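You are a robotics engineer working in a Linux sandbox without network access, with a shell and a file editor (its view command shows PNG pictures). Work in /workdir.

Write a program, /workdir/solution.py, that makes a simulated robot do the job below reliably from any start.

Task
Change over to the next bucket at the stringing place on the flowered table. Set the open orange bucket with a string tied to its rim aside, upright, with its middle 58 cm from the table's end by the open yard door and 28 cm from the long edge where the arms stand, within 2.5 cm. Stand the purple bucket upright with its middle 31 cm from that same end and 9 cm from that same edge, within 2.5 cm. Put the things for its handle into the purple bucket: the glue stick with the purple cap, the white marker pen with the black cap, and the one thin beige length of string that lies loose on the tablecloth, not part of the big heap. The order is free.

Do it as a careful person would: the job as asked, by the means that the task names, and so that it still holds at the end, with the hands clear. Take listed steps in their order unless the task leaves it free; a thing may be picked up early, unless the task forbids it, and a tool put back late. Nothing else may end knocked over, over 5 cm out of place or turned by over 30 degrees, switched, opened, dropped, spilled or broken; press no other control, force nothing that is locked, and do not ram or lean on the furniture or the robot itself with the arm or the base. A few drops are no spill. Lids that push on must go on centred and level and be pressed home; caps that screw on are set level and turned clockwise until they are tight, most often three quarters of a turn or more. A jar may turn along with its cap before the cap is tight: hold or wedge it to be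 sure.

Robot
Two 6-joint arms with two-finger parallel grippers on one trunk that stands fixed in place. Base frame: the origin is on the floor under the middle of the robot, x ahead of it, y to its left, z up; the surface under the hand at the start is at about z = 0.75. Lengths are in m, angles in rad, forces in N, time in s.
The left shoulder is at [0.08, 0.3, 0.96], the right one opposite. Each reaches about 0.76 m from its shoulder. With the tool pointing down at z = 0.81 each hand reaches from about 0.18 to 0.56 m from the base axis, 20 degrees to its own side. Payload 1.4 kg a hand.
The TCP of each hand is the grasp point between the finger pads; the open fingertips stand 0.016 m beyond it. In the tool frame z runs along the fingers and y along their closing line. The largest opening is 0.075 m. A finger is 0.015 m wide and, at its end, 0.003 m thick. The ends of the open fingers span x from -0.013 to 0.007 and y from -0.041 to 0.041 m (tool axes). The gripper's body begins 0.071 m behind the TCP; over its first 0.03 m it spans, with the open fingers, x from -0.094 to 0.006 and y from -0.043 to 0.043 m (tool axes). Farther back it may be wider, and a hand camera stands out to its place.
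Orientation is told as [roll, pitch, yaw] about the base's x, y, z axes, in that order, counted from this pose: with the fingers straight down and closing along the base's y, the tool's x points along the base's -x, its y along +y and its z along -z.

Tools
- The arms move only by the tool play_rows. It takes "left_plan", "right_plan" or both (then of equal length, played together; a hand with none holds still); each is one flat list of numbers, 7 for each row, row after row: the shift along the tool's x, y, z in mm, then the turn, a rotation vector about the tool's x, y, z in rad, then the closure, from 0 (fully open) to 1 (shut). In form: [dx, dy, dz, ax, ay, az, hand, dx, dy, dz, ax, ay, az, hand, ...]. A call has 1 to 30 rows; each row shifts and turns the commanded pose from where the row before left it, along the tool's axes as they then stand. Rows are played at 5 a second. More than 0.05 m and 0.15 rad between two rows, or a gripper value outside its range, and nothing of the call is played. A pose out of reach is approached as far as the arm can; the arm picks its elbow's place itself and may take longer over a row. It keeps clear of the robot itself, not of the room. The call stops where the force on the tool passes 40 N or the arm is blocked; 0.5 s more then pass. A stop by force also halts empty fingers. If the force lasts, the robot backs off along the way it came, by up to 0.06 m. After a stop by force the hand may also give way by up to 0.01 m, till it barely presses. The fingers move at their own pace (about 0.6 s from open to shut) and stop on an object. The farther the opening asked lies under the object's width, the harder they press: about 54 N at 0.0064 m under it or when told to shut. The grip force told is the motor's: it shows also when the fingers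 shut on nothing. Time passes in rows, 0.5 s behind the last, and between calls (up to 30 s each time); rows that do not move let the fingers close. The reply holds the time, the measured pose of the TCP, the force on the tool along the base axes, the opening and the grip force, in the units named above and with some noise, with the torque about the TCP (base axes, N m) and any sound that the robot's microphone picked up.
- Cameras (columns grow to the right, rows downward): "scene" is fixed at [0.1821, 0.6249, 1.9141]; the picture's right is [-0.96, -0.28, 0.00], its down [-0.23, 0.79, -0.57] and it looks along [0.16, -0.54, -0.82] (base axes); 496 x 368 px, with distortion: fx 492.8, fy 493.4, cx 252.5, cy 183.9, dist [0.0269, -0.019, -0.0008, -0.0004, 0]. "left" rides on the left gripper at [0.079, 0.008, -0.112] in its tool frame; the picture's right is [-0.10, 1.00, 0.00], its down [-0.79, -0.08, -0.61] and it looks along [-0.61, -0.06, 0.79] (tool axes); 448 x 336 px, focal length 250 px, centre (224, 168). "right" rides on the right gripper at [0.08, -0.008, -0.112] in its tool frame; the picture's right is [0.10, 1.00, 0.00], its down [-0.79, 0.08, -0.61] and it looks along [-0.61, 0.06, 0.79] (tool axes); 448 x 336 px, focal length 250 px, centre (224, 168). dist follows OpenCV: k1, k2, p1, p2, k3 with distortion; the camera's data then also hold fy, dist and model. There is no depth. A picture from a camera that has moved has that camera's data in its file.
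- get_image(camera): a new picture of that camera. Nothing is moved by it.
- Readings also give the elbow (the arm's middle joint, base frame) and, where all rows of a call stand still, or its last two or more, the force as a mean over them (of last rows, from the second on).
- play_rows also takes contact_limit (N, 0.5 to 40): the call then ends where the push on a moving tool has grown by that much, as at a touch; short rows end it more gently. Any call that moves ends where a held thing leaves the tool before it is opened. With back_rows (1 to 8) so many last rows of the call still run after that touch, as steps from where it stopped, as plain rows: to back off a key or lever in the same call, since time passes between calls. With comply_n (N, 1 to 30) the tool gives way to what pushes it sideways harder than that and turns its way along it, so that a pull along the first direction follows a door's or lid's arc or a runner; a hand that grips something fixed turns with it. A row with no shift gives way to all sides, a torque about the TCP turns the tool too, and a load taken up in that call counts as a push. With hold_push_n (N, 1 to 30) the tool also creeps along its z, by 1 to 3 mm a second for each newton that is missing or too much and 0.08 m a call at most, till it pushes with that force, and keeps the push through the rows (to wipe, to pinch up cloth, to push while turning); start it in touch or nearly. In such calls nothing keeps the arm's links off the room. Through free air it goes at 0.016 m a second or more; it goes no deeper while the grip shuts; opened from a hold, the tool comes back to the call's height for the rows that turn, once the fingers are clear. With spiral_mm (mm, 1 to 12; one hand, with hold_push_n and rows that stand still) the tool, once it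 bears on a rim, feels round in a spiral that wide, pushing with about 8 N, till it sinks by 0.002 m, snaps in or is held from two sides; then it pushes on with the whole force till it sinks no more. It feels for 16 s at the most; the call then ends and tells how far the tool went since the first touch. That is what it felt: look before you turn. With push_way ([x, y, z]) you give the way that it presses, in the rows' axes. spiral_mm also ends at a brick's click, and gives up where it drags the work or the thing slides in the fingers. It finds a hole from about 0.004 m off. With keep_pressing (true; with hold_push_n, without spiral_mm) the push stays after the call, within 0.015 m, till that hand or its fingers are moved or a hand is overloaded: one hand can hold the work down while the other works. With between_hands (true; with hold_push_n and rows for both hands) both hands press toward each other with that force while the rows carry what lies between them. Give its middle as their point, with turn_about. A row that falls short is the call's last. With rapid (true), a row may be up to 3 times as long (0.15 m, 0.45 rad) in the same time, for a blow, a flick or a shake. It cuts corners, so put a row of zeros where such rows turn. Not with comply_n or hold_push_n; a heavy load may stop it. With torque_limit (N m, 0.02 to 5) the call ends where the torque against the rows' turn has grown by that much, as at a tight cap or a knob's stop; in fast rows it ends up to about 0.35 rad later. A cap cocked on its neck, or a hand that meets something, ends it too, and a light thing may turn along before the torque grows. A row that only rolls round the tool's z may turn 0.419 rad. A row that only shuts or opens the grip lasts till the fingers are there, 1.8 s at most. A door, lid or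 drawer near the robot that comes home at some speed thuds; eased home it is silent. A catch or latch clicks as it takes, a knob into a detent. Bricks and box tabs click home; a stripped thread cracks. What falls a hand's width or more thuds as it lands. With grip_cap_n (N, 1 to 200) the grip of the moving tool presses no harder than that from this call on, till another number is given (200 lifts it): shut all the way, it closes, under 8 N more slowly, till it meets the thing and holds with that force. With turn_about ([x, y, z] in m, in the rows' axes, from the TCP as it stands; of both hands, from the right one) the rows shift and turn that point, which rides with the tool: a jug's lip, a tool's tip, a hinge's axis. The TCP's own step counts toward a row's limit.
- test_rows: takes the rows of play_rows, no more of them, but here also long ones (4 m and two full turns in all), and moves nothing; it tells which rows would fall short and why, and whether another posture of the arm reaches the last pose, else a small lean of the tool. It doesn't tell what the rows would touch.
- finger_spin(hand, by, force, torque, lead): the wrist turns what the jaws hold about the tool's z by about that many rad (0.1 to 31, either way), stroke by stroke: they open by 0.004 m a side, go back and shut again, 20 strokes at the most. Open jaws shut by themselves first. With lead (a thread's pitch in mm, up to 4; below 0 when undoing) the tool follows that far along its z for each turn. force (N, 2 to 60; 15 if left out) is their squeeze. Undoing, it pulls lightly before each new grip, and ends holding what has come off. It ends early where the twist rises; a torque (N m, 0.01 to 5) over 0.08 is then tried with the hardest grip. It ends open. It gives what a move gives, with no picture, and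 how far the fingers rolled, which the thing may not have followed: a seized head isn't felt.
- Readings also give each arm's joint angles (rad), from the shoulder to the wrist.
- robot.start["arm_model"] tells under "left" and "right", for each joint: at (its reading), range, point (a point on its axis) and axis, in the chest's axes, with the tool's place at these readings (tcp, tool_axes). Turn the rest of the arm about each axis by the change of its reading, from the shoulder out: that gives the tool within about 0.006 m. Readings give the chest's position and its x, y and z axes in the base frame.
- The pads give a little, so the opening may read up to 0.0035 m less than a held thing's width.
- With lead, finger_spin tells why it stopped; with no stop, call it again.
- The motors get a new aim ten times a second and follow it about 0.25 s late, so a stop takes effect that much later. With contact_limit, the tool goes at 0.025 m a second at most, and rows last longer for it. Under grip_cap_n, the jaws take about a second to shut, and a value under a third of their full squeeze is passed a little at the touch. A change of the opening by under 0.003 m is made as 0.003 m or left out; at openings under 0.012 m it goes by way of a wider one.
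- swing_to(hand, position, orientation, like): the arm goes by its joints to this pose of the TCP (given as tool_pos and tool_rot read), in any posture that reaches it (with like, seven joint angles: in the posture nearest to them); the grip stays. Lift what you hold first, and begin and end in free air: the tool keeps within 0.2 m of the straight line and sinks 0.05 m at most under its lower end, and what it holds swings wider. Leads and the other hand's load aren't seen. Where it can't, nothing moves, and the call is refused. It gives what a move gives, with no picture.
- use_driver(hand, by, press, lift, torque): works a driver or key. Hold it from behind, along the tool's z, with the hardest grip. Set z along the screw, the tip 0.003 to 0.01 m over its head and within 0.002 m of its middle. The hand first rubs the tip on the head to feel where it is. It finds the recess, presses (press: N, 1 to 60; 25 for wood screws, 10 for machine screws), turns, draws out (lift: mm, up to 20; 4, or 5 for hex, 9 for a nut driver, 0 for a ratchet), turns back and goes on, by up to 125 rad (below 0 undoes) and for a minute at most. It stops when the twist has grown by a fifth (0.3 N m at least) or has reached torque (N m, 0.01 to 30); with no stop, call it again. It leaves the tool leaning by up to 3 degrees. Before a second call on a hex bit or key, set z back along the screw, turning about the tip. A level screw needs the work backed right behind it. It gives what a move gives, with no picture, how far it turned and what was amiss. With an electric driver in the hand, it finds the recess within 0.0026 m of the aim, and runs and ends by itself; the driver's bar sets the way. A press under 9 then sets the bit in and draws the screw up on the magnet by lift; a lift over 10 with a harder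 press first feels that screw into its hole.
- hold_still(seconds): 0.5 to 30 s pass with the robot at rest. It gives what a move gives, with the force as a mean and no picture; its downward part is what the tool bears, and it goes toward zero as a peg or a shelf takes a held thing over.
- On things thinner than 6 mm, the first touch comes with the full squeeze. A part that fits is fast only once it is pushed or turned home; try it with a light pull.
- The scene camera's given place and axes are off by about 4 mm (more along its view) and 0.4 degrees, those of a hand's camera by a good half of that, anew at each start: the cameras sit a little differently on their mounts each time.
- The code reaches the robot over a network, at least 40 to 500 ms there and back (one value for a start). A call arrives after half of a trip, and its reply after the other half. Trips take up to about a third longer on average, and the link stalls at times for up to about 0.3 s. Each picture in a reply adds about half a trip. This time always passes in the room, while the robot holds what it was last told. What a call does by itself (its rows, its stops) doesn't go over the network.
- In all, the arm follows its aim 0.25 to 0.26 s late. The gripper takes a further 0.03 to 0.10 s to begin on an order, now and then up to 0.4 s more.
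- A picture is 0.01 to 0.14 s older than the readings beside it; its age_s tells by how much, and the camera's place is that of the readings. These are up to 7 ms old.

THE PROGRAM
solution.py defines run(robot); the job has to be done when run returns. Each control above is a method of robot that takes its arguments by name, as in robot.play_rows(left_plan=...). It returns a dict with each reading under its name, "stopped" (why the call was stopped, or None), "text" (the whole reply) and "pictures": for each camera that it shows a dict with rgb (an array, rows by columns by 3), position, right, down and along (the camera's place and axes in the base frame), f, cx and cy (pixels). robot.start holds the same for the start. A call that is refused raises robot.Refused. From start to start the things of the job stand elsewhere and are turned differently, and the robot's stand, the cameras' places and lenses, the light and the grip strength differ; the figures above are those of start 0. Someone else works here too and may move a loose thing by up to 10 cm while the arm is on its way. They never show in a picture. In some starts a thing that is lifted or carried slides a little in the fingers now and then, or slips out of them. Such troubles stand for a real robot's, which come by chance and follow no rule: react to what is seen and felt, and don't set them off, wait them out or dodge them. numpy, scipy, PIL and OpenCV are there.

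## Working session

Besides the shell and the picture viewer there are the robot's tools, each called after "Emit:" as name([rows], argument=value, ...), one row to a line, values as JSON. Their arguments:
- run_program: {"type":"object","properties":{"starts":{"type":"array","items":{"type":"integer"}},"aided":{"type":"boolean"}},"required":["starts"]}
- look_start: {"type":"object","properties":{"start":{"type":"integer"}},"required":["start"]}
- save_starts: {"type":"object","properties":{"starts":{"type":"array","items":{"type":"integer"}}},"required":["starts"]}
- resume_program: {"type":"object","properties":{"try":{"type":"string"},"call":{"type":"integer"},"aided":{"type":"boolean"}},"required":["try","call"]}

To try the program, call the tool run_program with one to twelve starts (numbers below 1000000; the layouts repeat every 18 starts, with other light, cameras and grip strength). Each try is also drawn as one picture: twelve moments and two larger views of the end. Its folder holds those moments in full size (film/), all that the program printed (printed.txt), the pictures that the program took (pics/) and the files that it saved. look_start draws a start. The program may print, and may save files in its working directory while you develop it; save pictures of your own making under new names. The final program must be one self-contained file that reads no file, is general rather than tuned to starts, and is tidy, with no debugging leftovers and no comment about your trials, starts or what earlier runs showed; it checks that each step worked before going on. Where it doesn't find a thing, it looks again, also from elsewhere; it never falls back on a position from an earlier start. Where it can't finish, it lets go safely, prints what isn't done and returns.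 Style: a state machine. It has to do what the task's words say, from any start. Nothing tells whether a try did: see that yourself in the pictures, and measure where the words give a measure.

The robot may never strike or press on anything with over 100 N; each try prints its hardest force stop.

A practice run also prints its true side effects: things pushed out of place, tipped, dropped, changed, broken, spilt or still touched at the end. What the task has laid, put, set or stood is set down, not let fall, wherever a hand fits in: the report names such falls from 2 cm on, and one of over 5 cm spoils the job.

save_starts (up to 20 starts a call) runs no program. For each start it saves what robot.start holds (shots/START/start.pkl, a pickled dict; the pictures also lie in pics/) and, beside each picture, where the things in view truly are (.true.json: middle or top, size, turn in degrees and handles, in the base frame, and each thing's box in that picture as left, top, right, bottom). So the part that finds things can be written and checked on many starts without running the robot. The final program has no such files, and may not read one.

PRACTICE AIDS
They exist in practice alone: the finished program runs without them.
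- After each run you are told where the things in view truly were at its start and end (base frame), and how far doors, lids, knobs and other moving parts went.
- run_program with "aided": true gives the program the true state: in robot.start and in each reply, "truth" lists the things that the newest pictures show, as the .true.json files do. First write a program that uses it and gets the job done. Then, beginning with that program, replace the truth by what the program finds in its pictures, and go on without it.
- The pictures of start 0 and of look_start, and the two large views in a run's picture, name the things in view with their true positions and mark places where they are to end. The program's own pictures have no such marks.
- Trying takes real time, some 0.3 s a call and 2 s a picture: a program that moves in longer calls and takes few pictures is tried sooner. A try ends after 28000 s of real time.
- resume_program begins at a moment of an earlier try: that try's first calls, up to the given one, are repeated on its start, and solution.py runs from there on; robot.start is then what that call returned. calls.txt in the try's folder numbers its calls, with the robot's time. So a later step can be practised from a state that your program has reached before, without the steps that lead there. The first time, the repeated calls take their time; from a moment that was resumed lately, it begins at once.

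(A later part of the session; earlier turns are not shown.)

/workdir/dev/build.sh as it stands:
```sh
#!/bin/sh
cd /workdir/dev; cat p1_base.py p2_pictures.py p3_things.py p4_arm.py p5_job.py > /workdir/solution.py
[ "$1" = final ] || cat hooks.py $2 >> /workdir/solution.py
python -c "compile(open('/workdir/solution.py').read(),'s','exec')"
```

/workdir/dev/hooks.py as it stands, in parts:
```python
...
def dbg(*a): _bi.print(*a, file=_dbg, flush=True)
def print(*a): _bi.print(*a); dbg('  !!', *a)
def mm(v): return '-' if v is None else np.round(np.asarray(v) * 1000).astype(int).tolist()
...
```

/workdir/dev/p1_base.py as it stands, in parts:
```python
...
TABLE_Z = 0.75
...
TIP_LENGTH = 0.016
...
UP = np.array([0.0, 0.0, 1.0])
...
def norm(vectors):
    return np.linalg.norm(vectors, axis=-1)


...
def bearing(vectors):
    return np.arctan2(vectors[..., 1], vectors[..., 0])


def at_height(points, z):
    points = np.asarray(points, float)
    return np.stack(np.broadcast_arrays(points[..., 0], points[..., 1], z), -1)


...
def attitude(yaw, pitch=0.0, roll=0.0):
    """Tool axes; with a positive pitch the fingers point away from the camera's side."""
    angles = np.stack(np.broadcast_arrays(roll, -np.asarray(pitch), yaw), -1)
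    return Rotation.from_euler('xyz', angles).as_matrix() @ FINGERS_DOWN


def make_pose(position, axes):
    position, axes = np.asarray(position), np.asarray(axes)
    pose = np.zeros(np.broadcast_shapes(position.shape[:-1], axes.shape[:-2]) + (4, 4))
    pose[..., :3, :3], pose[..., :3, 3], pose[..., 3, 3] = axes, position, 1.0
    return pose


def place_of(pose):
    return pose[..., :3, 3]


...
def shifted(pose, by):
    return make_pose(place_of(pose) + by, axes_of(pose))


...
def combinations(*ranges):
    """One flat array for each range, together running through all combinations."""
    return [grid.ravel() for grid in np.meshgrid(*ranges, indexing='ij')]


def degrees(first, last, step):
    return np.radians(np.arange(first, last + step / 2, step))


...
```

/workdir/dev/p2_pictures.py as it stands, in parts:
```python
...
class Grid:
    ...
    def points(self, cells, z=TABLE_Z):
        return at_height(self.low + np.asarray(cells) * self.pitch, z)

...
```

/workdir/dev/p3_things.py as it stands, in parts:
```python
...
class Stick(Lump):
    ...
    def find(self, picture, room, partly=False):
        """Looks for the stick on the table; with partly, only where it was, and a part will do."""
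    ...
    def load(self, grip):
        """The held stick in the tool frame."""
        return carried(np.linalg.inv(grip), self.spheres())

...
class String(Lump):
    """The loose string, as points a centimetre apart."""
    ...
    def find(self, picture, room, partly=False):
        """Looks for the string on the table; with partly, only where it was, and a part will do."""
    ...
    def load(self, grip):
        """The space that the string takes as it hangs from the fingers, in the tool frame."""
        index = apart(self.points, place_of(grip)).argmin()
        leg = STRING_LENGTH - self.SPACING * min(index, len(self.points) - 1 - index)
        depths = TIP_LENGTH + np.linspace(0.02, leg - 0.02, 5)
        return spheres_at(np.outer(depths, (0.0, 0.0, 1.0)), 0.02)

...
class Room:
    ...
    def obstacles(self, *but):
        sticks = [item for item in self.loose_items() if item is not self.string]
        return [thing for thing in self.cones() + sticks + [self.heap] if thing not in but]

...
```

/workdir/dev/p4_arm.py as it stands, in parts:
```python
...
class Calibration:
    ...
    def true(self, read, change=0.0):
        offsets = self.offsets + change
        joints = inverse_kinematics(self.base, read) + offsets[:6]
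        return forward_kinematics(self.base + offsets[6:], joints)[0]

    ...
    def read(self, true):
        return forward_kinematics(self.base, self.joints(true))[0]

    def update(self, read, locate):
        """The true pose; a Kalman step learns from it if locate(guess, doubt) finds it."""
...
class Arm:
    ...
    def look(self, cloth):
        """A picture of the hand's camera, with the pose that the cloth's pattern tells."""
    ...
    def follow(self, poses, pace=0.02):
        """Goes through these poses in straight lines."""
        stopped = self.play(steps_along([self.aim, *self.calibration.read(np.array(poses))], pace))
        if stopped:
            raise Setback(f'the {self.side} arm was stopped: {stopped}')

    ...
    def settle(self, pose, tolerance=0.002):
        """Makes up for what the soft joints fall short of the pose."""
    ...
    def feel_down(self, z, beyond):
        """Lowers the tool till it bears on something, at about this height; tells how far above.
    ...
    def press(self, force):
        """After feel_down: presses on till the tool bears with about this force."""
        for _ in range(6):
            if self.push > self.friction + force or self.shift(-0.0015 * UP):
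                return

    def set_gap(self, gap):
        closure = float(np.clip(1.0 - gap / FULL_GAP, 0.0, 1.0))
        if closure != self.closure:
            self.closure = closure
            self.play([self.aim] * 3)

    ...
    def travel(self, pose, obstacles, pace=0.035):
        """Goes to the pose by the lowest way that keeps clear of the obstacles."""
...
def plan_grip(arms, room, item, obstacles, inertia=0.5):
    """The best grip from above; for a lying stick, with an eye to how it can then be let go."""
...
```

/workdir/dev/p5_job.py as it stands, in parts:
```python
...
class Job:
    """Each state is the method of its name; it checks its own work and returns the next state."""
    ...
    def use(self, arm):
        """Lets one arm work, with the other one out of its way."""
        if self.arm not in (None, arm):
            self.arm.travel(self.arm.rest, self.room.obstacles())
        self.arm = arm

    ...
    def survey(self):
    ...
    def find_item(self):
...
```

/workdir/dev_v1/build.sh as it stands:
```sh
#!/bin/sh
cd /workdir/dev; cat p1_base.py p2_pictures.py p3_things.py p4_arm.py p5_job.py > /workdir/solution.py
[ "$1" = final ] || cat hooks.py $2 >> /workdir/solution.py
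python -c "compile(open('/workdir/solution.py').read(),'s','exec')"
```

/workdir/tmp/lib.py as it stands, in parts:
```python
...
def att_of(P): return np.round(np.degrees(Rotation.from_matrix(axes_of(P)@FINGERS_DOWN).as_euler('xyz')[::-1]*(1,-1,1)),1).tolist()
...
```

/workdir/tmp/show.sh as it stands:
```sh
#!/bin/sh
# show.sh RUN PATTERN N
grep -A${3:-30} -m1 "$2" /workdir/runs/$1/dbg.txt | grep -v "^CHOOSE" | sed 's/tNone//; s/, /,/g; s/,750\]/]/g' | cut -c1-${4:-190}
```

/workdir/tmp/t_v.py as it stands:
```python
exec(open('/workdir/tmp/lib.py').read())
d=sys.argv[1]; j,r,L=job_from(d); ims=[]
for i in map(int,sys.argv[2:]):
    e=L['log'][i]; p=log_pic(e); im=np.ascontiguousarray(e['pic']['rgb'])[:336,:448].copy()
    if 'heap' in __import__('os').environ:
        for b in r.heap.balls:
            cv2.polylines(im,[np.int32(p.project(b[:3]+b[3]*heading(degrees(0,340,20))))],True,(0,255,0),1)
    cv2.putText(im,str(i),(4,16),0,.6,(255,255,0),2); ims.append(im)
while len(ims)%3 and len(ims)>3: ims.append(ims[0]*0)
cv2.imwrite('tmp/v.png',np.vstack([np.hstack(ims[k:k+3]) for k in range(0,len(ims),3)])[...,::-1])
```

Emit:
run_program(starts=[1,7,0,2,12,14], aided=true)

```text
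start 1: the program ran to its end; ended at 401 s after 223 calls; force stops 0; side effects: none; picture: runs/012_start1/film.png
truly, at the start (base frame, m): paper bucket with a string middle [0.295, 0.01, 0.826], turned 177.0 degrees; work table top [0.5, -0.19, 0.75], turned -90.0 degrees; paper bucket middle [0.49, 0.05, 0.825], turned -90.0 degrees; glue stick middle [0.263, -0.231, 0.798], turned 174.0 degrees; marker pen middle [0.27, -0.13, 0.759], turned 0.0 degrees; stray string middle [0.287, 0.321, 0.751]; string offcut middle [0.401, -0.31, 0.791]; bundle string middle [0.355, -0.274, 0.781]; bundle string middle [0.359, -0.271, 0.779]; bundle string middle [0.361, -0.268, 0.779]; bundle string middle [0.351, -0.277, 0.779]; bundle string middle [0.351, -0.273, 0.78]; bundle string middle [0.347, -0.283, 0.78]; bundle string middle [0.359, -0.266, 0.779]; bundle string middle [0.364, -0.266, 0.777]; bundle string middle [0.353, -0.277, 0.778]
truly, at the end (base frame, m): paper bucket with a string middle [0.476, -0.14, 0.826], turned 146.0 degrees; paper bucket middle [0.29, 0.138, 0.825], turned -68.0 degrees; glue stick middle [0.293, 0.101, 0.807], turned -18.0 degrees; marker pen middle [0.291, 0.137, 0.781], turned 17.0 degrees; stray string middle [0.256, 0.15, 0.759]; string offcut middle [0.262, -0.403, 0.782]; long loose string middle [0.352, -0.414, 0.803]; string heap middle [0.354, -0.412, 0.773]; string offcut middle [0.276, -0.313, 0.766]; tumbler middle [0.29, -0.73, 0.796], turned -90.0 degrees; string offcut middle [0.401, -0.31, 0.791]; bundle string middle [0.345, -0.285, 0.78]; bundle string middle [0.347, -0.285, 0.779]; bundle string middle [0.347, -0.283, 0.78]; bundle string middle [0.341, -0.282, 0.778]; bundle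 string middle [0.343, -0.277, 0.779]
The job is done.

start 7: the program ran to its end; ended at 397 s after 247 calls; force stops 0; side effects: none; picture: runs/012_start7/film.png
truly, at the start (base frame, m): paper bucket with a string middle [0.365, -0.09, 0.826], turned -66.0 degrees; work table top [0.55, -0.29, 0.75], turned -90.0 degrees; paper bucket middle [0.54, -0.05, 0.825], turned -90.0 degrees; glue stick middle [0.307, -0.308, 0.798], turned -134.0 degrees; marker pen middle [0.32, -0.23, 0.759], turned 0.0 degrees; stray string middle [0.337, 0.221, 0.751]; bundle string middle [0.409, -0.366, 0.779]; bundle string middle [0.411, -0.368, 0.779]; bundle string middle [0.414, -0.366, 0.777]; bundle string middle [0.401, -0.373, 0.78]; bundle string middle [0.41, -0.367, 0.777]; bundle string middle [0.409, -0.371, 0.779]; bundle string middle [0.405, -0.374, 0.781]; bundle string middle [0.404, -0.372, 0.779]; bundle string middle [0.398, -0.376, 0.78]; bundle string middle [0.405, -0.371, 0.777]
truly, at the end (base frame, m): paper bucket with a string middle [0.53, -0.24, 0.826], turned -94.0 degrees; paper bucket middle [0.342, 0.027, 0.825], turned -68.0 degrees; glue stick middle [0.313, 0.006, 0.807], turned -24.0 degrees; marker pen middle [0.343, 0.028, 0.781], turned -26.0 degrees; stray string middle [0.323, 0.057, 0.76]; string offcut middle [0.312, -0.503, 0.782]; long loose string middle [0.402, -0.514, 0.803]; string offcut middle [0.326, -0.413, 0.766]; string heap middle [0.404, -0.512, 0.773]; bundle string middle [0.395, -0.385, 0.78]; bundle string middle [0.391, -0.382, 0.778]; bundle string middle [0.397, -0.385, 0.779]; bundle string middle [0.397, -0.383, 0.78]; bundle string middle [0.393, -0.377, 0.779]; bundle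 string middle [0.398, -0.376, 0.78]; bundle string middle [0.401, -0.377, 0.779]
GRIP_ITEM: the loose string still lies on the table
The job is done.

start 0: the program ran to its end; ended at 429 s after 242 calls; force stops 0; side effects: none; picture: runs/012_start0/film.png
truly, at the start (base frame, m): paper bucket with a string middle [0.4, -0.092, 0.826], turned -94.0 degrees; work table top [0.6, -0.29, 0.75], turned -90.0 degrees; paper bucket middle [0.59, -0.05, 0.825], turned -90.0 degrees; glue stick middle [0.374, -0.281, 0.798], turned 112.0 degrees; marker pen middle [0.37, -0.23, 0.759], turned 0.0 degrees; stray string middle [0.387, 0.221, 0.751]; bundle string middle [0.451, -0.373, 0.78]; bundle string middle [0.443, -0.377, 0.779]; bundle string middle [0.448, -0.376, 0.78]; bundle string middle [0.459, -0.366, 0.779]; string offcut middle [0.443, -0.326, 0.755]; bundle string middle [0.455, -0.374, 0.781]; bundle string middle [0.454, -0.372, 0.779]; bundle string middle [0.461, -0.368, 0.779]; bundle string middle [0.451, -0.377, 0.779]; bundle string middle [0.455, -0.371, 0.777]
truly, at the end (base frame, m): paper bucket with a string middle [0.585, -0.23, 0.826], turned -126.0 degrees; work table top [0.6, -0.29, 0.75], turned -90.0 degrees; paper bucket middle [0.387, 0.034, 0.825], turned -66.0 degrees; glue stick middle [0.386, 0.006, 0.807], turned -90.0 degrees; marker pen middle [0.388, 0.035, 0.78], turned 2.0 degrees; stray string middle [0.394, 0.056, 0.759]; string offcut middle [0.362, -0.503, 0.782]; string offcut middle [0.376, -0.413, 0.766]; long loose string middle [0.452, -0.514, 0.803]; string heap middle [0.454, -0.512, 0.773]; bundle string middle [0.445, -0.385, 0.78]; bundle string middle [0.441, -0.382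, 0.778]; bundle string middle [0.447, -0.383, 0.78]; bundle string middle [0.447, -0.385, 0.779]; bundle string middle [0.443, -0.377, 0.779]; bundle string middle [0.448, -0.376, 0.78]
The job is done.

start 2: the program ran to its end; ended at 412 s after 196 calls; force stops 0; side effects: none; picture: runs/012_start2/film.png
truly, at the start (base frame, m): paper bucket with a string middle [0.415, -0.04, 0.826], turned -66.0 degrees; work table top [0.6, -0.24, 0.75], turned -90.0 degrees; paper bucket middle [0.59, 0.0, 0.825], turned -90.0 degrees; glue stick middle [0.355, -0.25, 0.798], turned -126.0 degrees; marker pen middle [0.37, -0.18, 0.759], turned 0.0 degrees; stray string middle [0.387, 0.271, 0.751]; bundle string middle [0.443, -0.327, 0.779]; bundle string middle [0.448, -0.326, 0.78]; bundle string middle [0.451, -0.323, 0.78]; bundle string middle [0.441, -0.332, 0.778]; bundle string middle [0.445, -0.335, 0.78]; bundle string middle [0.447, -0.333, 0.78]; bundle string middle [0.451, -0.327, 0.779]; bundle string middle [0.455, -0.324, 0.781]; bundle string middle [0.449, -0.326, 0.777]; bundle string middle [0.447, -0.335, 0.779]
truly, at the end (base frame, m): paper bucket with a string middle [0.58, -0.188, 0.826], turned -89.0 degrees; paper bucket middle [0.386, 0.079, 0.825], turned -70.0 degrees; glue stick middle [0.354, 0.088, 0.808], turned -87.0 degrees; marker pen middle [0.382, 0.04, 0.82], turned 71.0 degrees; stray string middle [0.366, 0.065, 0.76]; string offcut middle [0.362, -0.453, 0.782]; long loose string middle [0.452, -0.464, 0.803]; string offcut middle [0.376, -0.363, 0.766]; string heap middle [0.454, -0.462, 0.773]; bundle string middle [0.445, -0.335, 0.78]; bundle string middle [0.441, -0.332, 0.778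]; bundle string middle [0.447, -0.335, 0.779]; bundle string middle [0.447, -0.333, 0.78]; bundle string middle [0.443, -0.327, 0.779]; bundle string middle [0.448, -0.326, 0.78]; bundle string middle [0.451, -0.327, 0.779]
The job is done.

start 12: the program ran to its end; ended at 423 s after 208 calls; force stops 0; side effects: none; picture: runs/012_start12/film.png
truly, at the start (base frame, m): paper bucket with a string middle [0.365, -0.09, 0.826], turned -66.0 degrees; work table top [0.55, -0.29, 0.75], turned -90.0 degrees; paper bucket middle [0.54, -0.05, 0.825], turned -90.0 degrees; glue stick middle [0.292, -0.302, 0.798], turned 155.0 degrees; marker pen middle [0.32, -0.23, 0.759], turned 0.0 degrees; stray string middle [0.337, 0.221, 0.751]; bundle string middle [0.409, -0.366, 0.779]; bundle string middle [0.411, -0.368, 0.779]; bundle string middle [0.414, -0.366, 0.777]; bundle string middle [0.41, -0.367, 0.777]; bundle string middle [0.401, -0.373, 0.78]; bundle string middle [0.409, -0.371, 0.779]; string offcut middle [0.411, -0.307, 0.757]; bundle string middle [0.405, -0.374, 0.781]; bundle string middle [0.404, -0.372, 0.779]; bundle string middle [0.405, -0.371, 0.777]
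truly, at the end (base frame, m): paper bucket with a string middle [0.527, -0.243, 0.826], turned -98.0 degrees; paper bucket middle [0.341, 0.028, 0.825], turned -69.0 degrees; glue stick middle [0.319, 0.001, 0.807], turned -95.0 degrees; marker pen middle [0.341, 0.022, 0.781], turned -9.0 degrees; stray string middle [0.309, 0.046, 0.76]; string offcut middle [0.312, -0.503, 0.782]; long loose string middle [0.402, -0.514, 0.803]; string offcut middle [0.326, -0.413, 0.766]; string heap middle [0.404, -0.512, 0.773]; bundle string middle [0.395, -0.385, 0.78]; bundle string middle [0.391, -0.382, 0.778]; bundle string middle [0.397, -0.385, 0.779]; bundle string middle [0.397, -0.383, 0.78]; bundle string middle [0.393, -0.377, 0.779]; bundle string middle [0.398, -0.376, 0.78]; bundle string middle [0.401, -0.377, 0.779]
The job is done.

start 14: the program ran to its end; ended at 507 s after 262 calls; force stops 0; side effects: none; picture: runs/012_start14/film.png
truly, at the start (base frame, m): paper bucket with a string middle [0.365, 0.01, 0.826], turned -66.0 degrees; paper bucket middle [0.54, 0.05, 0.825], turned -90.0 degrees; glue stick middle [0.299, -0.176, 0.798], turned -173.0 degrees; marker pen middle [0.32, -0.13, 0.759], turned 0.0 degrees; stray string middle [0.337, 0.321, 0.751]; bundle string middle [0.395, -0.285, 0.78]; bundle string middle [0.397, -0.283, 0.78]; bundle string middle [0.397, -0.285, 0.779]; bundle string middle [0.398, -0.276, 0.78]; bundle string middle [0.405, -0.274, 0.781]; bundle string middle [0.401, -0.277, 0.779]; bundle string middle [0.393, -0.277, 0.779]; bundle string middle [0.401, -0.273, 0.78]; string offcut middle [0.451, -0.31, 0.791]; bundle string middle [0.391, -0.282, 0.778]; bundle string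 middle [0.403, -0.277, 0.778]
truly, at the end (base frame, m): paper bucket with a string middle [0.53, -0.138, 0.826], turned -94.0 degrees; paper bucket middle [0.344, 0.132, 0.825], turned -70.0 degrees; glue stick middle [0.343, 0.105, 0.808], turned -24.0 degrees; marker pen middle [0.345, 0.132, 0.78], turned 21.0 degrees; stray string middle [0.32, 0.106, 0.76]; string offcut middle [0.312, -0.403, 0.782]; long loose string middle [0.402, -0.414, 0.803]; string heap middle [0.404, -0.412, 0.773]; string offcut middle [0.326, -0.313, 0.766]; tumbler middle [0.34, -0.73, 0.796], turned -90.0 degrees; bundle string middle [0.395, -0.285, 0.78]; bundle string middle [0.397, -0.285, 0.779]; bundle string middle [0.391, -0.282, 0.778]; bundle string middle [0.397, -0.283, 0.78]; bundle string middle [0.393, -0.277, 0.779]; bundle string middle [0.398, -0.276, 0.78]
CHECK_ITEM: the loose string is not seen in the bucket
The job is done.
```

```bash
cd /workdir && cat > tmp/ev.py <<'E'
import pickle,sys,glob,numpy as np,re
for d in sorted(sum([glob.glob('runs/'+a+'*') for a in sys.argv[1:]],[])):
    L=pickle.load(open(d+'/log.pkl','rb')); S={t['name']:t for t in L['start']['truth'] if t.get('tilt')!=180}
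    n=int(d.split('start')[1]); P0=[t for e in L['log'][:6] for t in e['truth'] if t['name']=='marker pen']
    ex,ey=np.array(P0[0]['centre'][:2])+(-.07,.57)
    E={}
    for e in L['log']: E.update({t['name']:t for t in e['truth'] if t.get('tilt')!=180})
    o=np.array(E['paper bucket with a string']['centre'][:2])-(ex+.28,ey-.58); pc=np.array(E['paper bucket']['centre']); p=pc[:2]-(ex+.09,ey-.31)
    txt=open(d+'/dbg.txt').read()
    print(d[5:],'L%d'%(n%18),'corner',np.round(1000*(L['corner'][:2]-(ex,ey))).astype(int),'O',np.round(o*1000).astype(int),'P',np.round(p*1000).astype(int),*[f"{k[0]}:{1000*np.linalg.norm((np.array(E[k]['centre'])-pc)[:2]):.0f}/{E[k]['centre'][2]*1000:.0f}" for k in('stray string','marker pen','glue stick')],'moves',txt.count('\nGRIP_BUCKET'),'rel',re.findall(r'plan ([\d.]+) \w+ .*\n   gap 0\.0[12]\d*\nSTOW',txt))
E
python tmp/ev.py 012; grep -A3 -B1 "^GRIP_ITEM loose" runs/012*/dbg.txt | sed 's/runs.012_//; s/dbg.txt//; s/O\[.*S\[/S[/' | grep -v "^--\|GRIP_ITEM" | cut -c1-140
```

```text
012_start0 L0 corner [-7 -6] O [ 5 10] P [-3  4] s:23/759 m:1/780 g:28/807 moves 4 rel ['1.39', '0.57']
012_start1 L1 corner [-10   1] O [-4  0] P [0 8] s:36/759 m:1/781 g:37/807 moves 3 rel ['1.44', '0.59']
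012_start12 L12 corner [-8 -2] O [-3 -3] P [ 1 -2] s:37/760 m:6/781 g:35/807 moves 3 rel ['0.87', '0.6']
012_start14 L14 corner [-11  -3] O [0 2] P [4 2] s:35/760 m:1/780 g:27/808 moves 3 rel ['1.43', '1.07']
012_start2 L2 corner [8 6] O [0 2] P [-4 -1] s:24/760 m:39/820 g:33/808 moves 2 rel ['0.37', '2.17']
012_start7 L7 corner [-5  5] O [0 0] P [ 2 -3] s:36/760 m:1/781 g:36/807 moves 3 rel ['0.45', '0.53']
start0/-   plan 2.22 left ([418, 192, 766], [-134.7, -10.0, 0.0])
start0/-   feel 3 at [417, 192, 769] 25/2.2 13/2.4 8/2.0 4/2.3 3/4.5
start0/-   press 5.5 -> 8.8 friction 2.3 [417, 193, 768]
start0/-  pic 11 left S[412,197,828]tNone
start1/-   plan 2.41 left ([275, 300, 766], [21.9, -0.0, 0.0])
start1/-   feel 1 at [276, 301, 767] 24/1.3 13/2.2 8/1.7 4/1.9 1/6.0 1/9.2
start1/-   press 9.5 -> 12.2 friction 1.9 [276, 301, 767]
start1/-  pic 14 left S[275,310,809]tNone
start12/-   plan 1.06 left ([320, 203, 766], [-24.2, 10.0, 0.0])
start12/-   feel 1 at [321, 204, 767] 24/2.1 15/2.3 7/2.9 3/2.0 1/6.3 1/8.8
start12/-   press 8.6 -> 12.0 friction 2.3 [320, 202, 767]
start12/-  pic 11 left S[327,216,815]tNone
start14/-   plan 1.03 left ([333, 295, 766], [-11.7, 10.0, 0.0])
start14/-   feel 1 at [333, 296, 767] 25/1.4 12/1.8 8/1.1 4/3.4 1/4.3 1/8.4
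start14/-   press 7.5 -> 10.3 friction 1.8 [334, 295, 767]
start14/-  pic 11 left 
start14/-   plan 1.42 left ([316, 297, 766], [118.5, -20.0, 0.0])
start14/-   feel 2 at [317, 297, 768] 25/1.2 14/2.1 8/3.1 4/2.5 2/5.8 2/9.1
start14/-   press 11.3 -> 11.3 friction 2.5 [318, 297, 768]
start14/-  pic 22 left 
start2/-   plan 1.72 left ([391, 256, 766], [-18.8, 10.0, 0.0])
start2/-   feel -1 at [395, 256, 765] 23/0.0 15/3.2 10/1.4 5/2.7 1/1.4 -1/4.4 -1/6.6
start2/-   press 6.0 -> 11.2 friction 2.7 [396, 256, 765]
start2/-  pic 11 left S[378,250,826]tNone
start7/-   plan 1.06 left ([323, 209, 766], [-4.2, 10.0, 0.0])
start7/-   feel 1 at [324, 208, 767] 24/2.5 12/3.8 8/1.6 4/2.8 1/4.4 1/7.3
start7/-   press 7.5 -> 12.4 friction 2.8 [325, 207, 767]
start7/-  pic 11 left S[336,222,751]tNone
start7/-   plan 1.08 left ([326, 225, 766], [-44.2, 10.0, -0.0])
start7/-   feel 0 at [328, 225, 766] 24/2.5 13/3.2 8/2.3 3/1.9 0/3.1 0/7.1
start7/-   press 7.9 -> 13.9 friction 2.3 [327, 223, 766]
start7/-  pic 15 left S[319,222,798]tNone
```

```bash
cd /workdir && python tmp/t_v.py runs/012_start14 10 11 12 13 21 22;  sh tmp/show.sh 012_start14 "GRIP_ITEM loose" 48 170 | sed 's/O\[[^ ]* P\[[^ ]* G\[[^ ]* M\[[^ ]*//'; sed -n 1,200p runs/012_start14/calls.txt | sed -n '108,118p' | cut -c1-200
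```

```text
GRIP_ITEM loose string t 153.8
   feel 1 at [333,296,767] 25/1.4 12/1.8 8/1.1 4/3.4 1/4.3 1/8.4
   press 7.5 -> 10.3 friction 1.8 [334,295,767]
  pic 11 left 
   at [330,295,871] [-11.9,9.2,-0.5] err [-8,-4,0] [-0.6,1.5,-2.5] ('new',[0,-1,0],0.2)
   sees |   gap 0.0
CARRY_ITEM loose string t 168.7
  pic 12 left 
   at [336,128,1057] [-16.8,11.8,-2.8] err [-6,-1,-1] [0.8,1.5,-2.3] ('new',[3,0,0],0.5)
   sees po|   plan 0.27 left ([333,125,1054],[25.9,-1.8,-13.8]) ([288,102,796],[27.3,-10.0,0.0])
   gap 0.0
STOW_ITEM loose string t 180.7
   feel -5 at [288,102,791] 24/2.1 13/2.1 8/0.4 4/2.0 0/2.8 -5/1.5
CHECK_ITEM loose string t 197.5
  pic 13 left 
   at [330,111,954] [44.5,-5.4,0.4] err [-8,-2,1] [0.1,1.6,-2.3] ('new',[0,0,0],0.1)
   sees p|  pic 14 left 
   at [328,137,956] [-104.4,-5.0,-0.4] err [-4,-1,0] [0.8,1.8,-2.3] ('new',[0,0,0],0.1)
   sees p|  pic 15 left 
   at [312,120,1015] [-149.3,-14.4,0.3] err [-5,-2,-2] [1.7,1.9,-2.2] ('new',[-1,0,-1],0.2)
   sees p|  !! CHECK_ITEM: the loose string is not seen in the bucket
RECOVER loose string t 215.2
  pic 16 scene  S[332,283,751]
   sees po|    O[612,-179] P[336,123] S- M[313,-135,759] G[291,-185,798] cpu 0.6
FIND_ITEM loose string t 229.8
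  pic 17 left 
   at [329,143,986] [74.8,-14.6,-1.3] err [-9,-3,1] [-0.2,1.1,-2.2] ('new',[1,1,1],0.2)
   sees p|  pic 18 left 
   at [319,138,979] [-134.3,-4.7,-0.2] err [-5,-2,-1] [1.0,1.8,-2.2] ('new',[0,0,0],0.1)
   sees p|  pic 19 scene  S[332,283,751]
   sees po|  pic 20 left 
   at [345,314,955] [90.0,-14.4,-1.1] err [-8,-8,2] [-1.0,0.8,-2.2] ('new',[1,0,0],0.1)
   sees |    O[612,-179] P[336,123] S[322,291] M[313,-135,759] G[291,-185,798] cpu 4.5
REACH_ITEM loose string t 265.1
  pic 21 left 
   at [316,296,865] [118.3,-19.7,0.4] err [-8,-10,0] [-0.8,0.8,-2.2] ('new',[-1,-1,-1],0.2)
   sees |    O[612,-179] P[336,123] S[322,291] M[313,-135,759] G[291,-185,798] cpu 1.3
   plan 1.42 left ([316,297,766],[118.5,-20.0,0.0])
GRIP_ITEM loose string t 273.2
   feel 2 at [317,297,768] 25/1.2 14/2.1 8/3.1 4/2.5 2/5.8 2/9.1
   press 11.3 -> 11.3 friction 2.5 [318,297,768]
  pic 22 left 
   at [315,296,922] [119.0,-20.5,0.8] err [-8,-10,0] [-0.8,0.7,-2.1] ('new',[0,0,0],0.1)
   sees |   gap 0.0
CARRY_ITEM loose string t 287.1
  pic 23 left 
   at [335,125,1116] [54.2,-9.4,-20.5] err [-9,-2,-2] [0.6,0.9,-2.1] ('new',[-1,1,1],0.3)
   sees po|   plan 0.27 left ([333,125,1113],[53.8,-9.4,-20.3]) ([306,83,796],[57.3,-10.0,0.0])
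108 215.2 s play_rows
109 215.4 s get_image
110 217.2 s play_rows
111 224.1 s play_rows
112 229.8 s play_rows
113 230.0 s get_image
114 233.9 s play_rows
115 234.1 s get_image
116 242.3 s play_rows
117 248.4 s play_rows
118 248.6 s get_image
```

View /workdir/tmp/v.png

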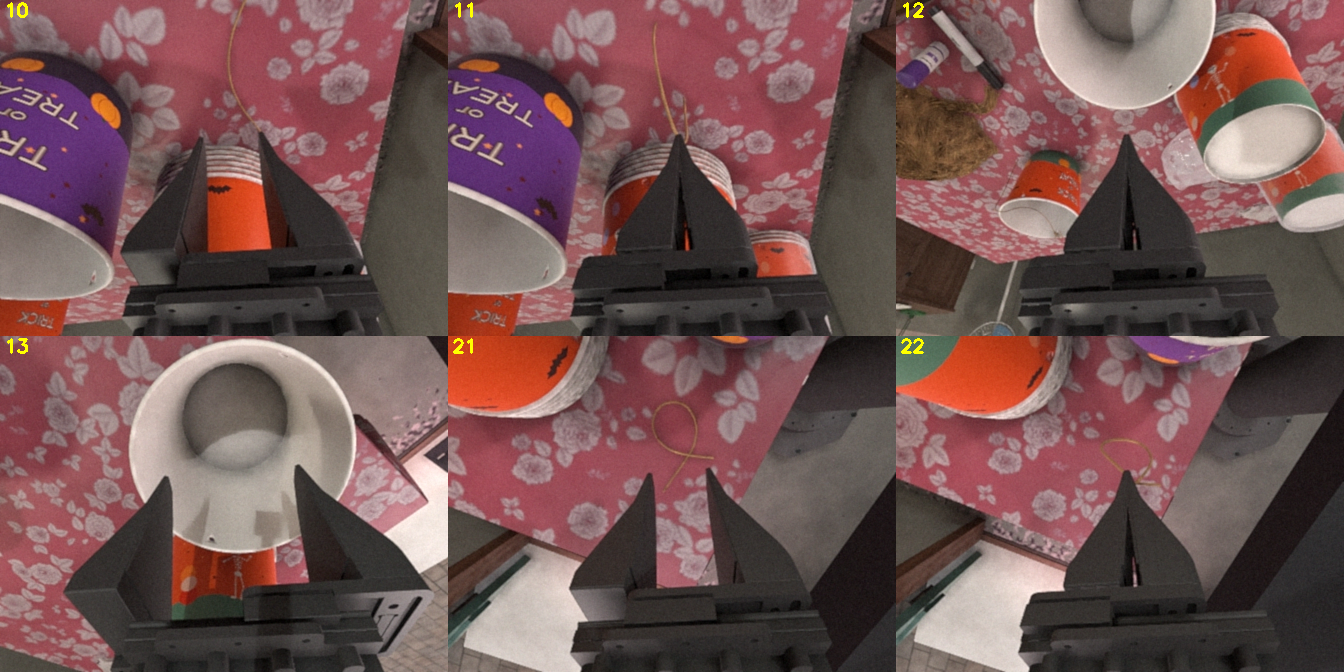

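```bash
cd /workdir && python tmp/t_v.py runs/012_start7 10 11 14; cat dev/exp2.py | head -50; python - <<'E'
import json,glob
print(json.load(open(sorted(glob.glob('/workdir/shots/7/pics/*true.json'))[0])))
E
```

```text
def run(robot):
    b=Bot(robot)
    pb=b.thing('paper bucket')[0]['centre']; ex,ey=pb[0]-0.29,pb[1]+0.39
    ob=b.thing('paper bucket with a string')[0]['centre']; gl=b.thing('glue stick')[0]['centre']
    def T(u,v,z): return np.array([ex+u,ey-v,z])
    def tr(*n):
        for t in b.truth:
            if t['name'] in n: print('   T',t['name'],t['centre'],t.get('tilt'),t.get('yaw'),t.get('foot_top_z'),t.get('corners'))
    for h in ('left','right'):
        p,R=b.pose(h); b.move(h,p+[0,0,0.11],att(0,10))
    def wall(c,z):
        d=np.array([c[0]-0.06,c[1]+0.3]); a=np.degrees(np.arctan2(d[1],d[0])); d/=np.linalg.norm(d)
        r=0.083-(0.9-z)*0.15
        return np.array([c[0]-d[0]*r,c[1]-d[1]*r,z]),att(a-90,0,8.7)
    up=np.array([0,0,1.])
    for c,g,via in((ob,T(.28,.58,0),None),(pb,T(.09,.31,0),T(.15,.42,0))):
        p,R=wall(c,0.888)
        b.move('right',p+0.06*up,R,grip=0.3); b.pic('right')
        b.move('right',p,R,step=0.015); b.pic('right')
        b.hand('right',1,4); b.pic('right'); b.pic('scene'); tr('paper bucket','paper bucket with a string')
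        b.move('right',p+0.03*up,R,step=0.01); b.pic('right'); b.pic('scene'); tr('paper bucket','paper bucket with a string')
        if via is not None:
            p,R=wall(via,0.888); b.move('right',p+0.03*up,R,step=0.02)
        p,R=wall(g,0.888); b.move('right',p+0.03*up,R,step=0.02); b.pic('scene'); tr('paper bucket','paper bucket with a string')
        b.move('right',p,R,step=0.01); b.pic('scene'); tr('paper bucket','paper bucket with a string')
        b.hand('right',0.5,3); b.move('right',p+0.06*up,R,step=0.02); b.pic('right'); b.pic('scene'); tr('paper bucket','paper bucket with a string')
    # string
    s=T(.087,.128,0.75)
    R=att(0,8)
    b.move('left',s+0.1*up,R,grip=0.5); b.pic('left')
    b.move('left',s+0.035*up,R); b.pic('left')
    b.move('left',s+0.0*up,R,step=0.005,contact_limit=6); b.pic('left')
    b.hand('left',1,4); b.pic('left')
    p,_=b.pose('left'); b.move('left',p+0.05*up,R); b.pic('left'); tr('stray string')
    b.move('left',p+0.15*up,R); b.pic('left'); b.pic('scene'); tr('stray string')
    b.move('right',[0.3,-0.3,1.0],att(0,10))
    g=T(.09-.035,.31,1.02)
    b.move('left',[p[0],p[1],1.02],att(0,15)); b.move('left',g,att(0,15)); b.pic('left'); b.pic('scene'); tr('stray string')
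    b.move('left',[g[0],g[1],0.85],att(0,10),step=0.015); b.pic('left'); tr('stray string')
    b.hand('left',0.75,3); b.pic('left'); tr('stray string')
    b.move('left',g,att(0,15)); b.pic('left'); b.pic('scene'); tr('stray string','paper bucket')
    b.save()
{'time_s': 0.0, 'things': [{'name': 'paper bucket with a string', 'centre': [0.365, -0.09, 0.826], 'size': [0.171, 0.173, 0.151], 'yaw': -66.0, 'tilt': 0, 'foot_top_z': [0.75, 0.901]}, {'name': 'work table', 'top': [0.55, -0.29, 0.75], 'size': [1.22, 0.56], 'yaw': -90.0, 'box': [0, 0, 267, 274]}, {'name': 'paper bucket', 'centre': [0.54, -0.05, 0.825], 'size': [0.171, 0.171, 0.149], 'yaw': -90.0, 'tilt': 0, 'foot_top_z': [0.75, 0.899], 'box': [0, 174, 9, 189]}, {'name': 'glue stick', 'centre': [0.307, -0.308, 0.798], 'size': [0.025, 0.024, 0.097], 'yaw': -134.0, 'tilt': 0, 'foot_top_z': [0.75, 0.847]}, {'name': 'marker pen', 'centre': [0.32, -0.23, 0.759], 'size': [0.135, 0.02, 0.018], 'yaw': 0.0, 'tilt': 0, 'foot_top_z': [0.75, 0.768]}, {'name': 'stray string', 'centre': [0.337, 0.221, 0.751], 'corners': [[0.432, 0.216, 0.751], [0.268, 0.283, 0.751], [0.279, 0.25, 0.751], [0.432, 0.216, 0.751]], 'top_z': 0.751, 'box': [103, 0, 153, 118]}, {'name': 'bundle string', 'centre': [0.409, -0.366, 0.779], 'corners': [[0.469, -0.479, 0.809], [0.397, -0.239, 0.754], [0.397, -0.239, 0.754], [0.469, -0.479, 0.809]], 'top_z': 0.812}, {'name': 'bundle string', 'centre': [0.411, -0.368, 0.779], 'corners': [[0.47, -0.476, 0.808], [0.399, -0.245, 0.751], [0.399, -0.245, 0.751], [0.47, -0.476, 0.808]], 'top_z': 0.811}, {'name': 'bundle string', 'centre': [0.414, -0.366, 0.777], 'corners': [[0.478, -0.473, 0.806], [0.391, -0.244, 0.751], [0.391, -0.244, 0.751], [0.478, -0.473, 0.806]], 'top_z': 0.811}, {'name': 'bundle string', 'centre':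 [0.401, -0.373, 0.78], 'corners': [[0.464, -0.491, 0.804], [0.378, -0.249, 0.752], [0.378, -0.249, 0.752], [0.464, -0.491, 0.804]], 'top_z': 0.813}, {'name': 'bundle string', 'centre': [0.41, -0.367, 0.777], 'corners': [[0.473, -0.48, 0.805], [0.385, -0.244, 0.751], [0.385, -0.244, 0.751], [0.473, -0.48, 0.805]], 'top_z': 0.811}, {'name': 'bundle string', 'centre': [0.409, -0.371, 0.779], 'corners': [[0.475, -0.486, 0.803], [0.384, -0.244, 0.754], [0.384, -0.244, 0.754], [0.475, -0.486, 0.803]], 'top_z': 0.81}, {'name': 'bundle string', 'centre': [0.405, -0.374, 0.781], 'corners': [[0.469, -0.486, 0.805], [0.388, -0.253, 0.755], [0.388, -0.253, 0.755], [0.469, -0.486, 0.805]], 'top_z': 0.813}, {'name': 'bundle string', 'centre': [0.404, -0.372, 0.779], 'corners': [[0.467, -0.486, 0.804], [0.382, -0.247, 0.753], [0.382, -0.247, 0.753], [0.467, -0.486, 0.804]], 'top_z': 0.809}, {'name': 'bundle string', 'centre': [0.398, -0.376, 0.78], 'corners': [[0.46, -0.495, 0.805], [0.377, -0.252, 0.752], [0.377, -0.252, 0.752], [0.46, -0.495, 0.805]], 'top_z': 0.813}, {'name': 'bundle string', 'centre': [0.405, -0.371, 0.777], 'corners': [[0.466, -0.481, 0.807], [0.386, -0.251, 0.751], [0.386, -0.251, 0.751], [0.466, -0.481, 0.807]], 'top_z': 0.81}]}
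```

View /workdir/tmp/v.png

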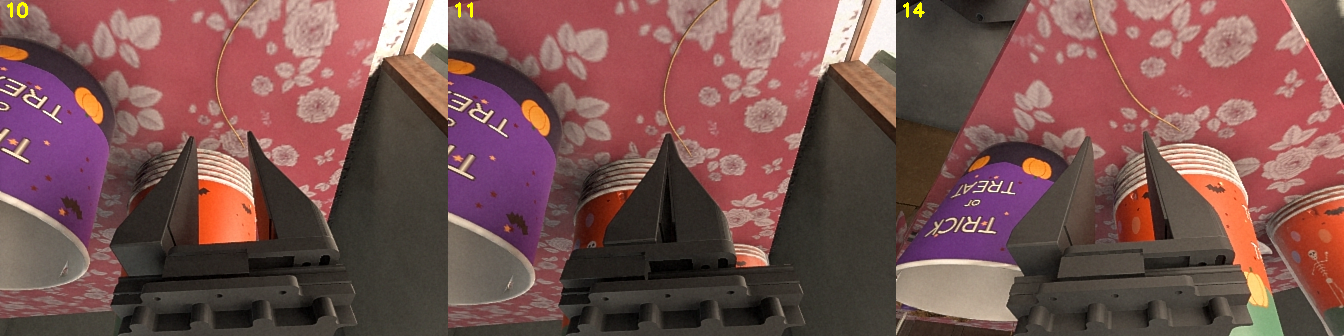

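```bash
cd /workdir && cat > dev/exp3.py <<'E'
def run(robot):
    j = Job(robot); r = j.room; s = r.string
    j.survey()
    base = String.grips
    out = []
    for pitch, force in [(p, f) for f in (8, 3, 14) for p in (10, -10, 0, 20, -20)] * 1:
        def grips(self):
            count = len(self.points)
            index, twist, flip = combinations(np.arange(3, count - 3), degrees(-20, 20, 20), (0.0, np.pi))
            yaw = bearing(self.points[index + 2] - self.points[index - 2]) + twist + flip
            return make_pose(at_height(self.points[index], TABLE_Z + TIP_LENGTH), attitude(yaw, np.radians(pitch))), 0.05 * np.abs(index - (count - 1) / 2) + 2 * twist**2
        String.grips = grips
        try:
            j.thing = s
            if not out: j.find_item()
            plan = plan_grip(j.arms[:1], r, s, r.obstacles(s))
            if not plan.arm: out.append((pitch, force, 'noplan')); continue
            j.use(plan.arm); arm = j.arm; grip = plan.poses
            arm.travel(shifted(grip, 0.06 * UP), r.obstacles()); arm.set_gap(s.gap)
            near = shifted(grip, 0.02 * UP)
            arm.follow([near], 0.015); arm.settle(near); arm.feel_down(place_of(grip)[2], 0.018)
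            if force > 3: arm.set_gap(0.014); arm.press(force)
            f = arm.push; arm.set_gap(0.0)
            arm.follow([shifted(grip, 0.025 * UP)], 0.012)
            t = [t for t in robot.get_image(camera='left')['truth'] if t['name'] == 'stray string'] or [t for t in robot.get_image(camera='scene')['truth'] if t['name'] == 'stray string']
            out.append((pitch, force, round(f), mm(t[0]['top_z']) if t else None, att_of(grip)[0]))
            arm.follow([shifted(grip, 0.004 * UP)], 0.012); arm.set_gap(0.03)
            arm.follow([shifted(grip, 0.11 * UP)], 0.03)
            old = s.points
            if not s.find(j.look()[0], r) or len(s.points) < 12: j.find_item()
        except Setback as e: out.append((pitch, force, str(e)))
    _bi.print(out)
E
sh dev/build.sh dev exp3.py
```

```text
(no output)
```

Emit:
run_program(starts=[7,4,2], aided=true)

```text
start 7: the program ran to its end; ended at 346 s after 279 calls; force stops 0; side effects: none; picture: runs/013_start7/film.png
truly, at the start (base frame, m): paper bucket with a string middle [0.365, -0.09, 0.826], turned -66.0 degrees; work table top [0.55, -0.29, 0.75], turned -90.0 degrees; paper bucket middle [0.54, -0.05, 0.825], turned -90.0 degrees; glue stick middle [0.307, -0.308, 0.798], turned -134.0 degrees; marker pen middle [0.32, -0.23, 0.759], turned 0.0 degrees; stray string middle [0.337, 0.221, 0.751]; bundle string middle [0.409, -0.366, 0.779]; bundle string middle [0.411, -0.368, 0.779]; bundle string middle [0.414, -0.366, 0.777]; bundle string middle [0.401, -0.373, 0.78]; bundle string middle [0.41, -0.367, 0.777]; bundle string middle [0.409, -0.371, 0.779]; bundle string middle [0.405, -0.374, 0.781]; bundle string middle [0.404, -0.372, 0.779]; bundle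 string middle [0.398, -0.376, 0.78]; bundle string middle [0.405, -0.371, 0.777]
truly, at the end (base frame, m): paper bucket with a string middle [0.365, -0.09, 0.826], turned -66.0 degrees; work table top [0.55, -0.29, 0.75], turned -90.0 degrees; paper bucket middle [0.54, -0.05, 0.825], turned -90.0 degrees; glue stick middle [0.307, -0.308, 0.798], turned -134.0 degrees; marker pen middle [0.32, -0.23, 0.759], turned 0.0 degrees; stray string middle [0.352, 0.192, 0.751]; paper bucket middle [0.506, 0.138, 0.849], turned -75.0 degrees; paper bucket middle [0.505, 0.138, 0.84], turned 15.0 degrees; paper bucket middle [0.505, 0.138, 0.857], turned -150.0 degrees; paper bucket middle [0.506, 0.138, 0.832], turned -120.0 degrees; paper bucket middle [0.505, 0.138, 0.865], turned -90.0 degrees; paper bucket middle [0.506, 0.139, 0.824], turned -45.0 degrees; string offcut middle [0.312, -0.503, 0.782]; long loose string middle [0.402, -0.514, 0.803]; string offcut middle [0.326, -0.413, 0.766]; string heap middle [0.404, -0.512, 0.773]
[(10, 8, 12, 751, -24.7), (-10, 8, 11, 772, -56.6), (0, 8, 10, 775, -62.4), (20, 8, 12, 777, -67.5), (-20, 8, 11, 775, -65.4), (10, 3, 6, 756, -26.6), (-10, 3, 5, 773, -132.4), (0, 3, 5, 773, -135.9), (20, 3, 7, 773, -16.9), (-20, 3, 8, 771, -139.4), (10, 14, 'noplan'), (-10, 14, 13, 773, -134.5), (0, 14, 14, 776, -39.9), (20, 14, 18, 755, -42.3), (-20, 14, 13, 775, -141.7)]

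start 4: the program ran to its end; ended at 418 s after 323 calls; force stops 0; side effects: none; picture: runs/013_start4/film.png
truly, at the start (base frame, m): paper bucket with a string middle [0.415, 0.01, 0.826], turned -66.0 degrees; work table top [0.6, -0.19, 0.75], turned -90.0 degrees; paper bucket middle [0.59, 0.05, 0.825], turned -90.0 degrees; glue stick middle [0.379, -0.171, 0.798], turned -123.0 degrees; marker pen middle [0.37, -0.13, 0.759], turned 0.0 degrees; stray string middle [0.387, 0.321, 0.751]; bundle string middle [0.445, -0.285, 0.78]; bundle string middle [0.441, -0.282, 0.778]; bundle string middle [0.447, -0.283, 0.78]; bundle string middle [0.443, -0.277, 0.779]; bundle string middle [0.447, -0.285, 0.779]; bundle string middle [0.448, -0.276, 0.78]; bundle string middle [0.451, -0.277, 0.779]; bundle string middle [0.451, -0.273, 0.78]; bundle string middle [0.449, -0.276, 0.777]; string offcut middle [0.376, -0.313, 0.766]
truly, at the end (base frame, m): 
[(10, 8, 11, 770, -25.2), (-10, 8, 10, 775, 128.2), (0, 8, 12, 774, -54.0), (20, 8, 10, 787, -50.7), (-20, 8, 14, 774, 126.2), (10, 3, 7, 772, -19.4), (-10, 3, 8, 776, 120.4), (0, 3, 8, None, -25.3), (20, 3, 6, None, 70.9), (-20, 3, 8, None, 108.0), (10, 14, 12, None, 84.4), (-10, 14, 13, None, 90.0), (0, 14, 13, None, 89.0), (20, 14, 16, None, 88.5), (-20, 14, 8, None, 99.0)]

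start 2: the program ran to its end; ended at 425 s after 301 calls; force stops 0; side effects: none; picture: runs/013_start2/film.png
truly, at the start (base frame, m): paper bucket with a string middle [0.415, -0.04, 0.826], turned -66.0 degrees; work table top [0.6, -0.24, 0.75], turned -90.0 degrees; paper bucket middle [0.59, 0.0, 0.825], turned -90.0 degrees; glue stick middle [0.355, -0.25, 0.798], turned -126.0 degrees; marker pen middle [0.37, -0.18, 0.759], turned 0.0 degrees; stray string middle [0.387, 0.271, 0.751]; bundle string middle [0.443, -0.327, 0.779]; bundle string middle [0.448, -0.326, 0.78]; bundle string middle [0.451, -0.323, 0.78]; bundle string middle [0.441, -0.332, 0.778]; bundle string middle [0.445, -0.335, 0.78]; bundle string middle [0.447, -0.333, 0.78]; bundle string middle [0.451, -0.327, 0.779]; bundle string middle [0.455, -0.324, 0.781]; bundle string middle [0.449, -0.326, 0.777]; bundle string middle [0.447, -0.335, 0.779]
truly, at the end (base frame, m): paper bucket with a string middle [0.415, -0.04, 0.826], turned -66.0 degrees; work table top [0.6, -0.24, 0.75], turned -90.0 degrees; paper bucket middle [0.59, 0.0, 0.825], turned -90.0 degrees; glue stick middle [0.355, -0.25, 0.798], turned -126.0 degrees; marker pen middle [0.37, -0.18, 0.759], turned 0.0 degrees; stray string middle [0.368, 0.277, 0.751]; paper bucket middle [0.556, 0.188, 0.849], turned -75.0 degrees; paper bucket middle [0.555, 0.188, 0.84], turned 15.0 degrees; paper bucket middle [0.555, 0.188, 0.857], turned -150.0 degrees; paper bucket middle [0.556, 0.188, 0.832], turned -120.0 degrees; paper bucket middle [0.555, 0.188, 0.865], turned -90.0 degrees; paper bucket middle [0.556, 0.189, 0.824], turned -45.0 degrees; string offcut middle [0.362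, -0.453, 0.782]; long loose string middle [0.452, -0.464, 0.803]; string offcut middle [0.376, -0.363, 0.766]; string heap middle [0.454, -0.462, 0.773]
[(10, 8, 12, 773, -25.4), (-10, 8, 9, 774, -59.4), (0, 8, 11, 773, -74.3), (20, 8, 10, 772, -8.5), (-20, 8, 'noplan'), (10, 3, 8, 773, -12.2), (-10, 3, 4, 774, -71.8), (0, 3, 7, 776, -39.7), (20, 3, 11, 753, -88.8), (-20, 3, 6, 775, -107.6), (10, 14, 13, 777, -86.6), (-10, 14, 16, 773, -121.9), (0, 14, 10, 779, -66.9), (20, 14, 14, 775, -11.6), (-20, 14, 9, 772, 61.3)]
```

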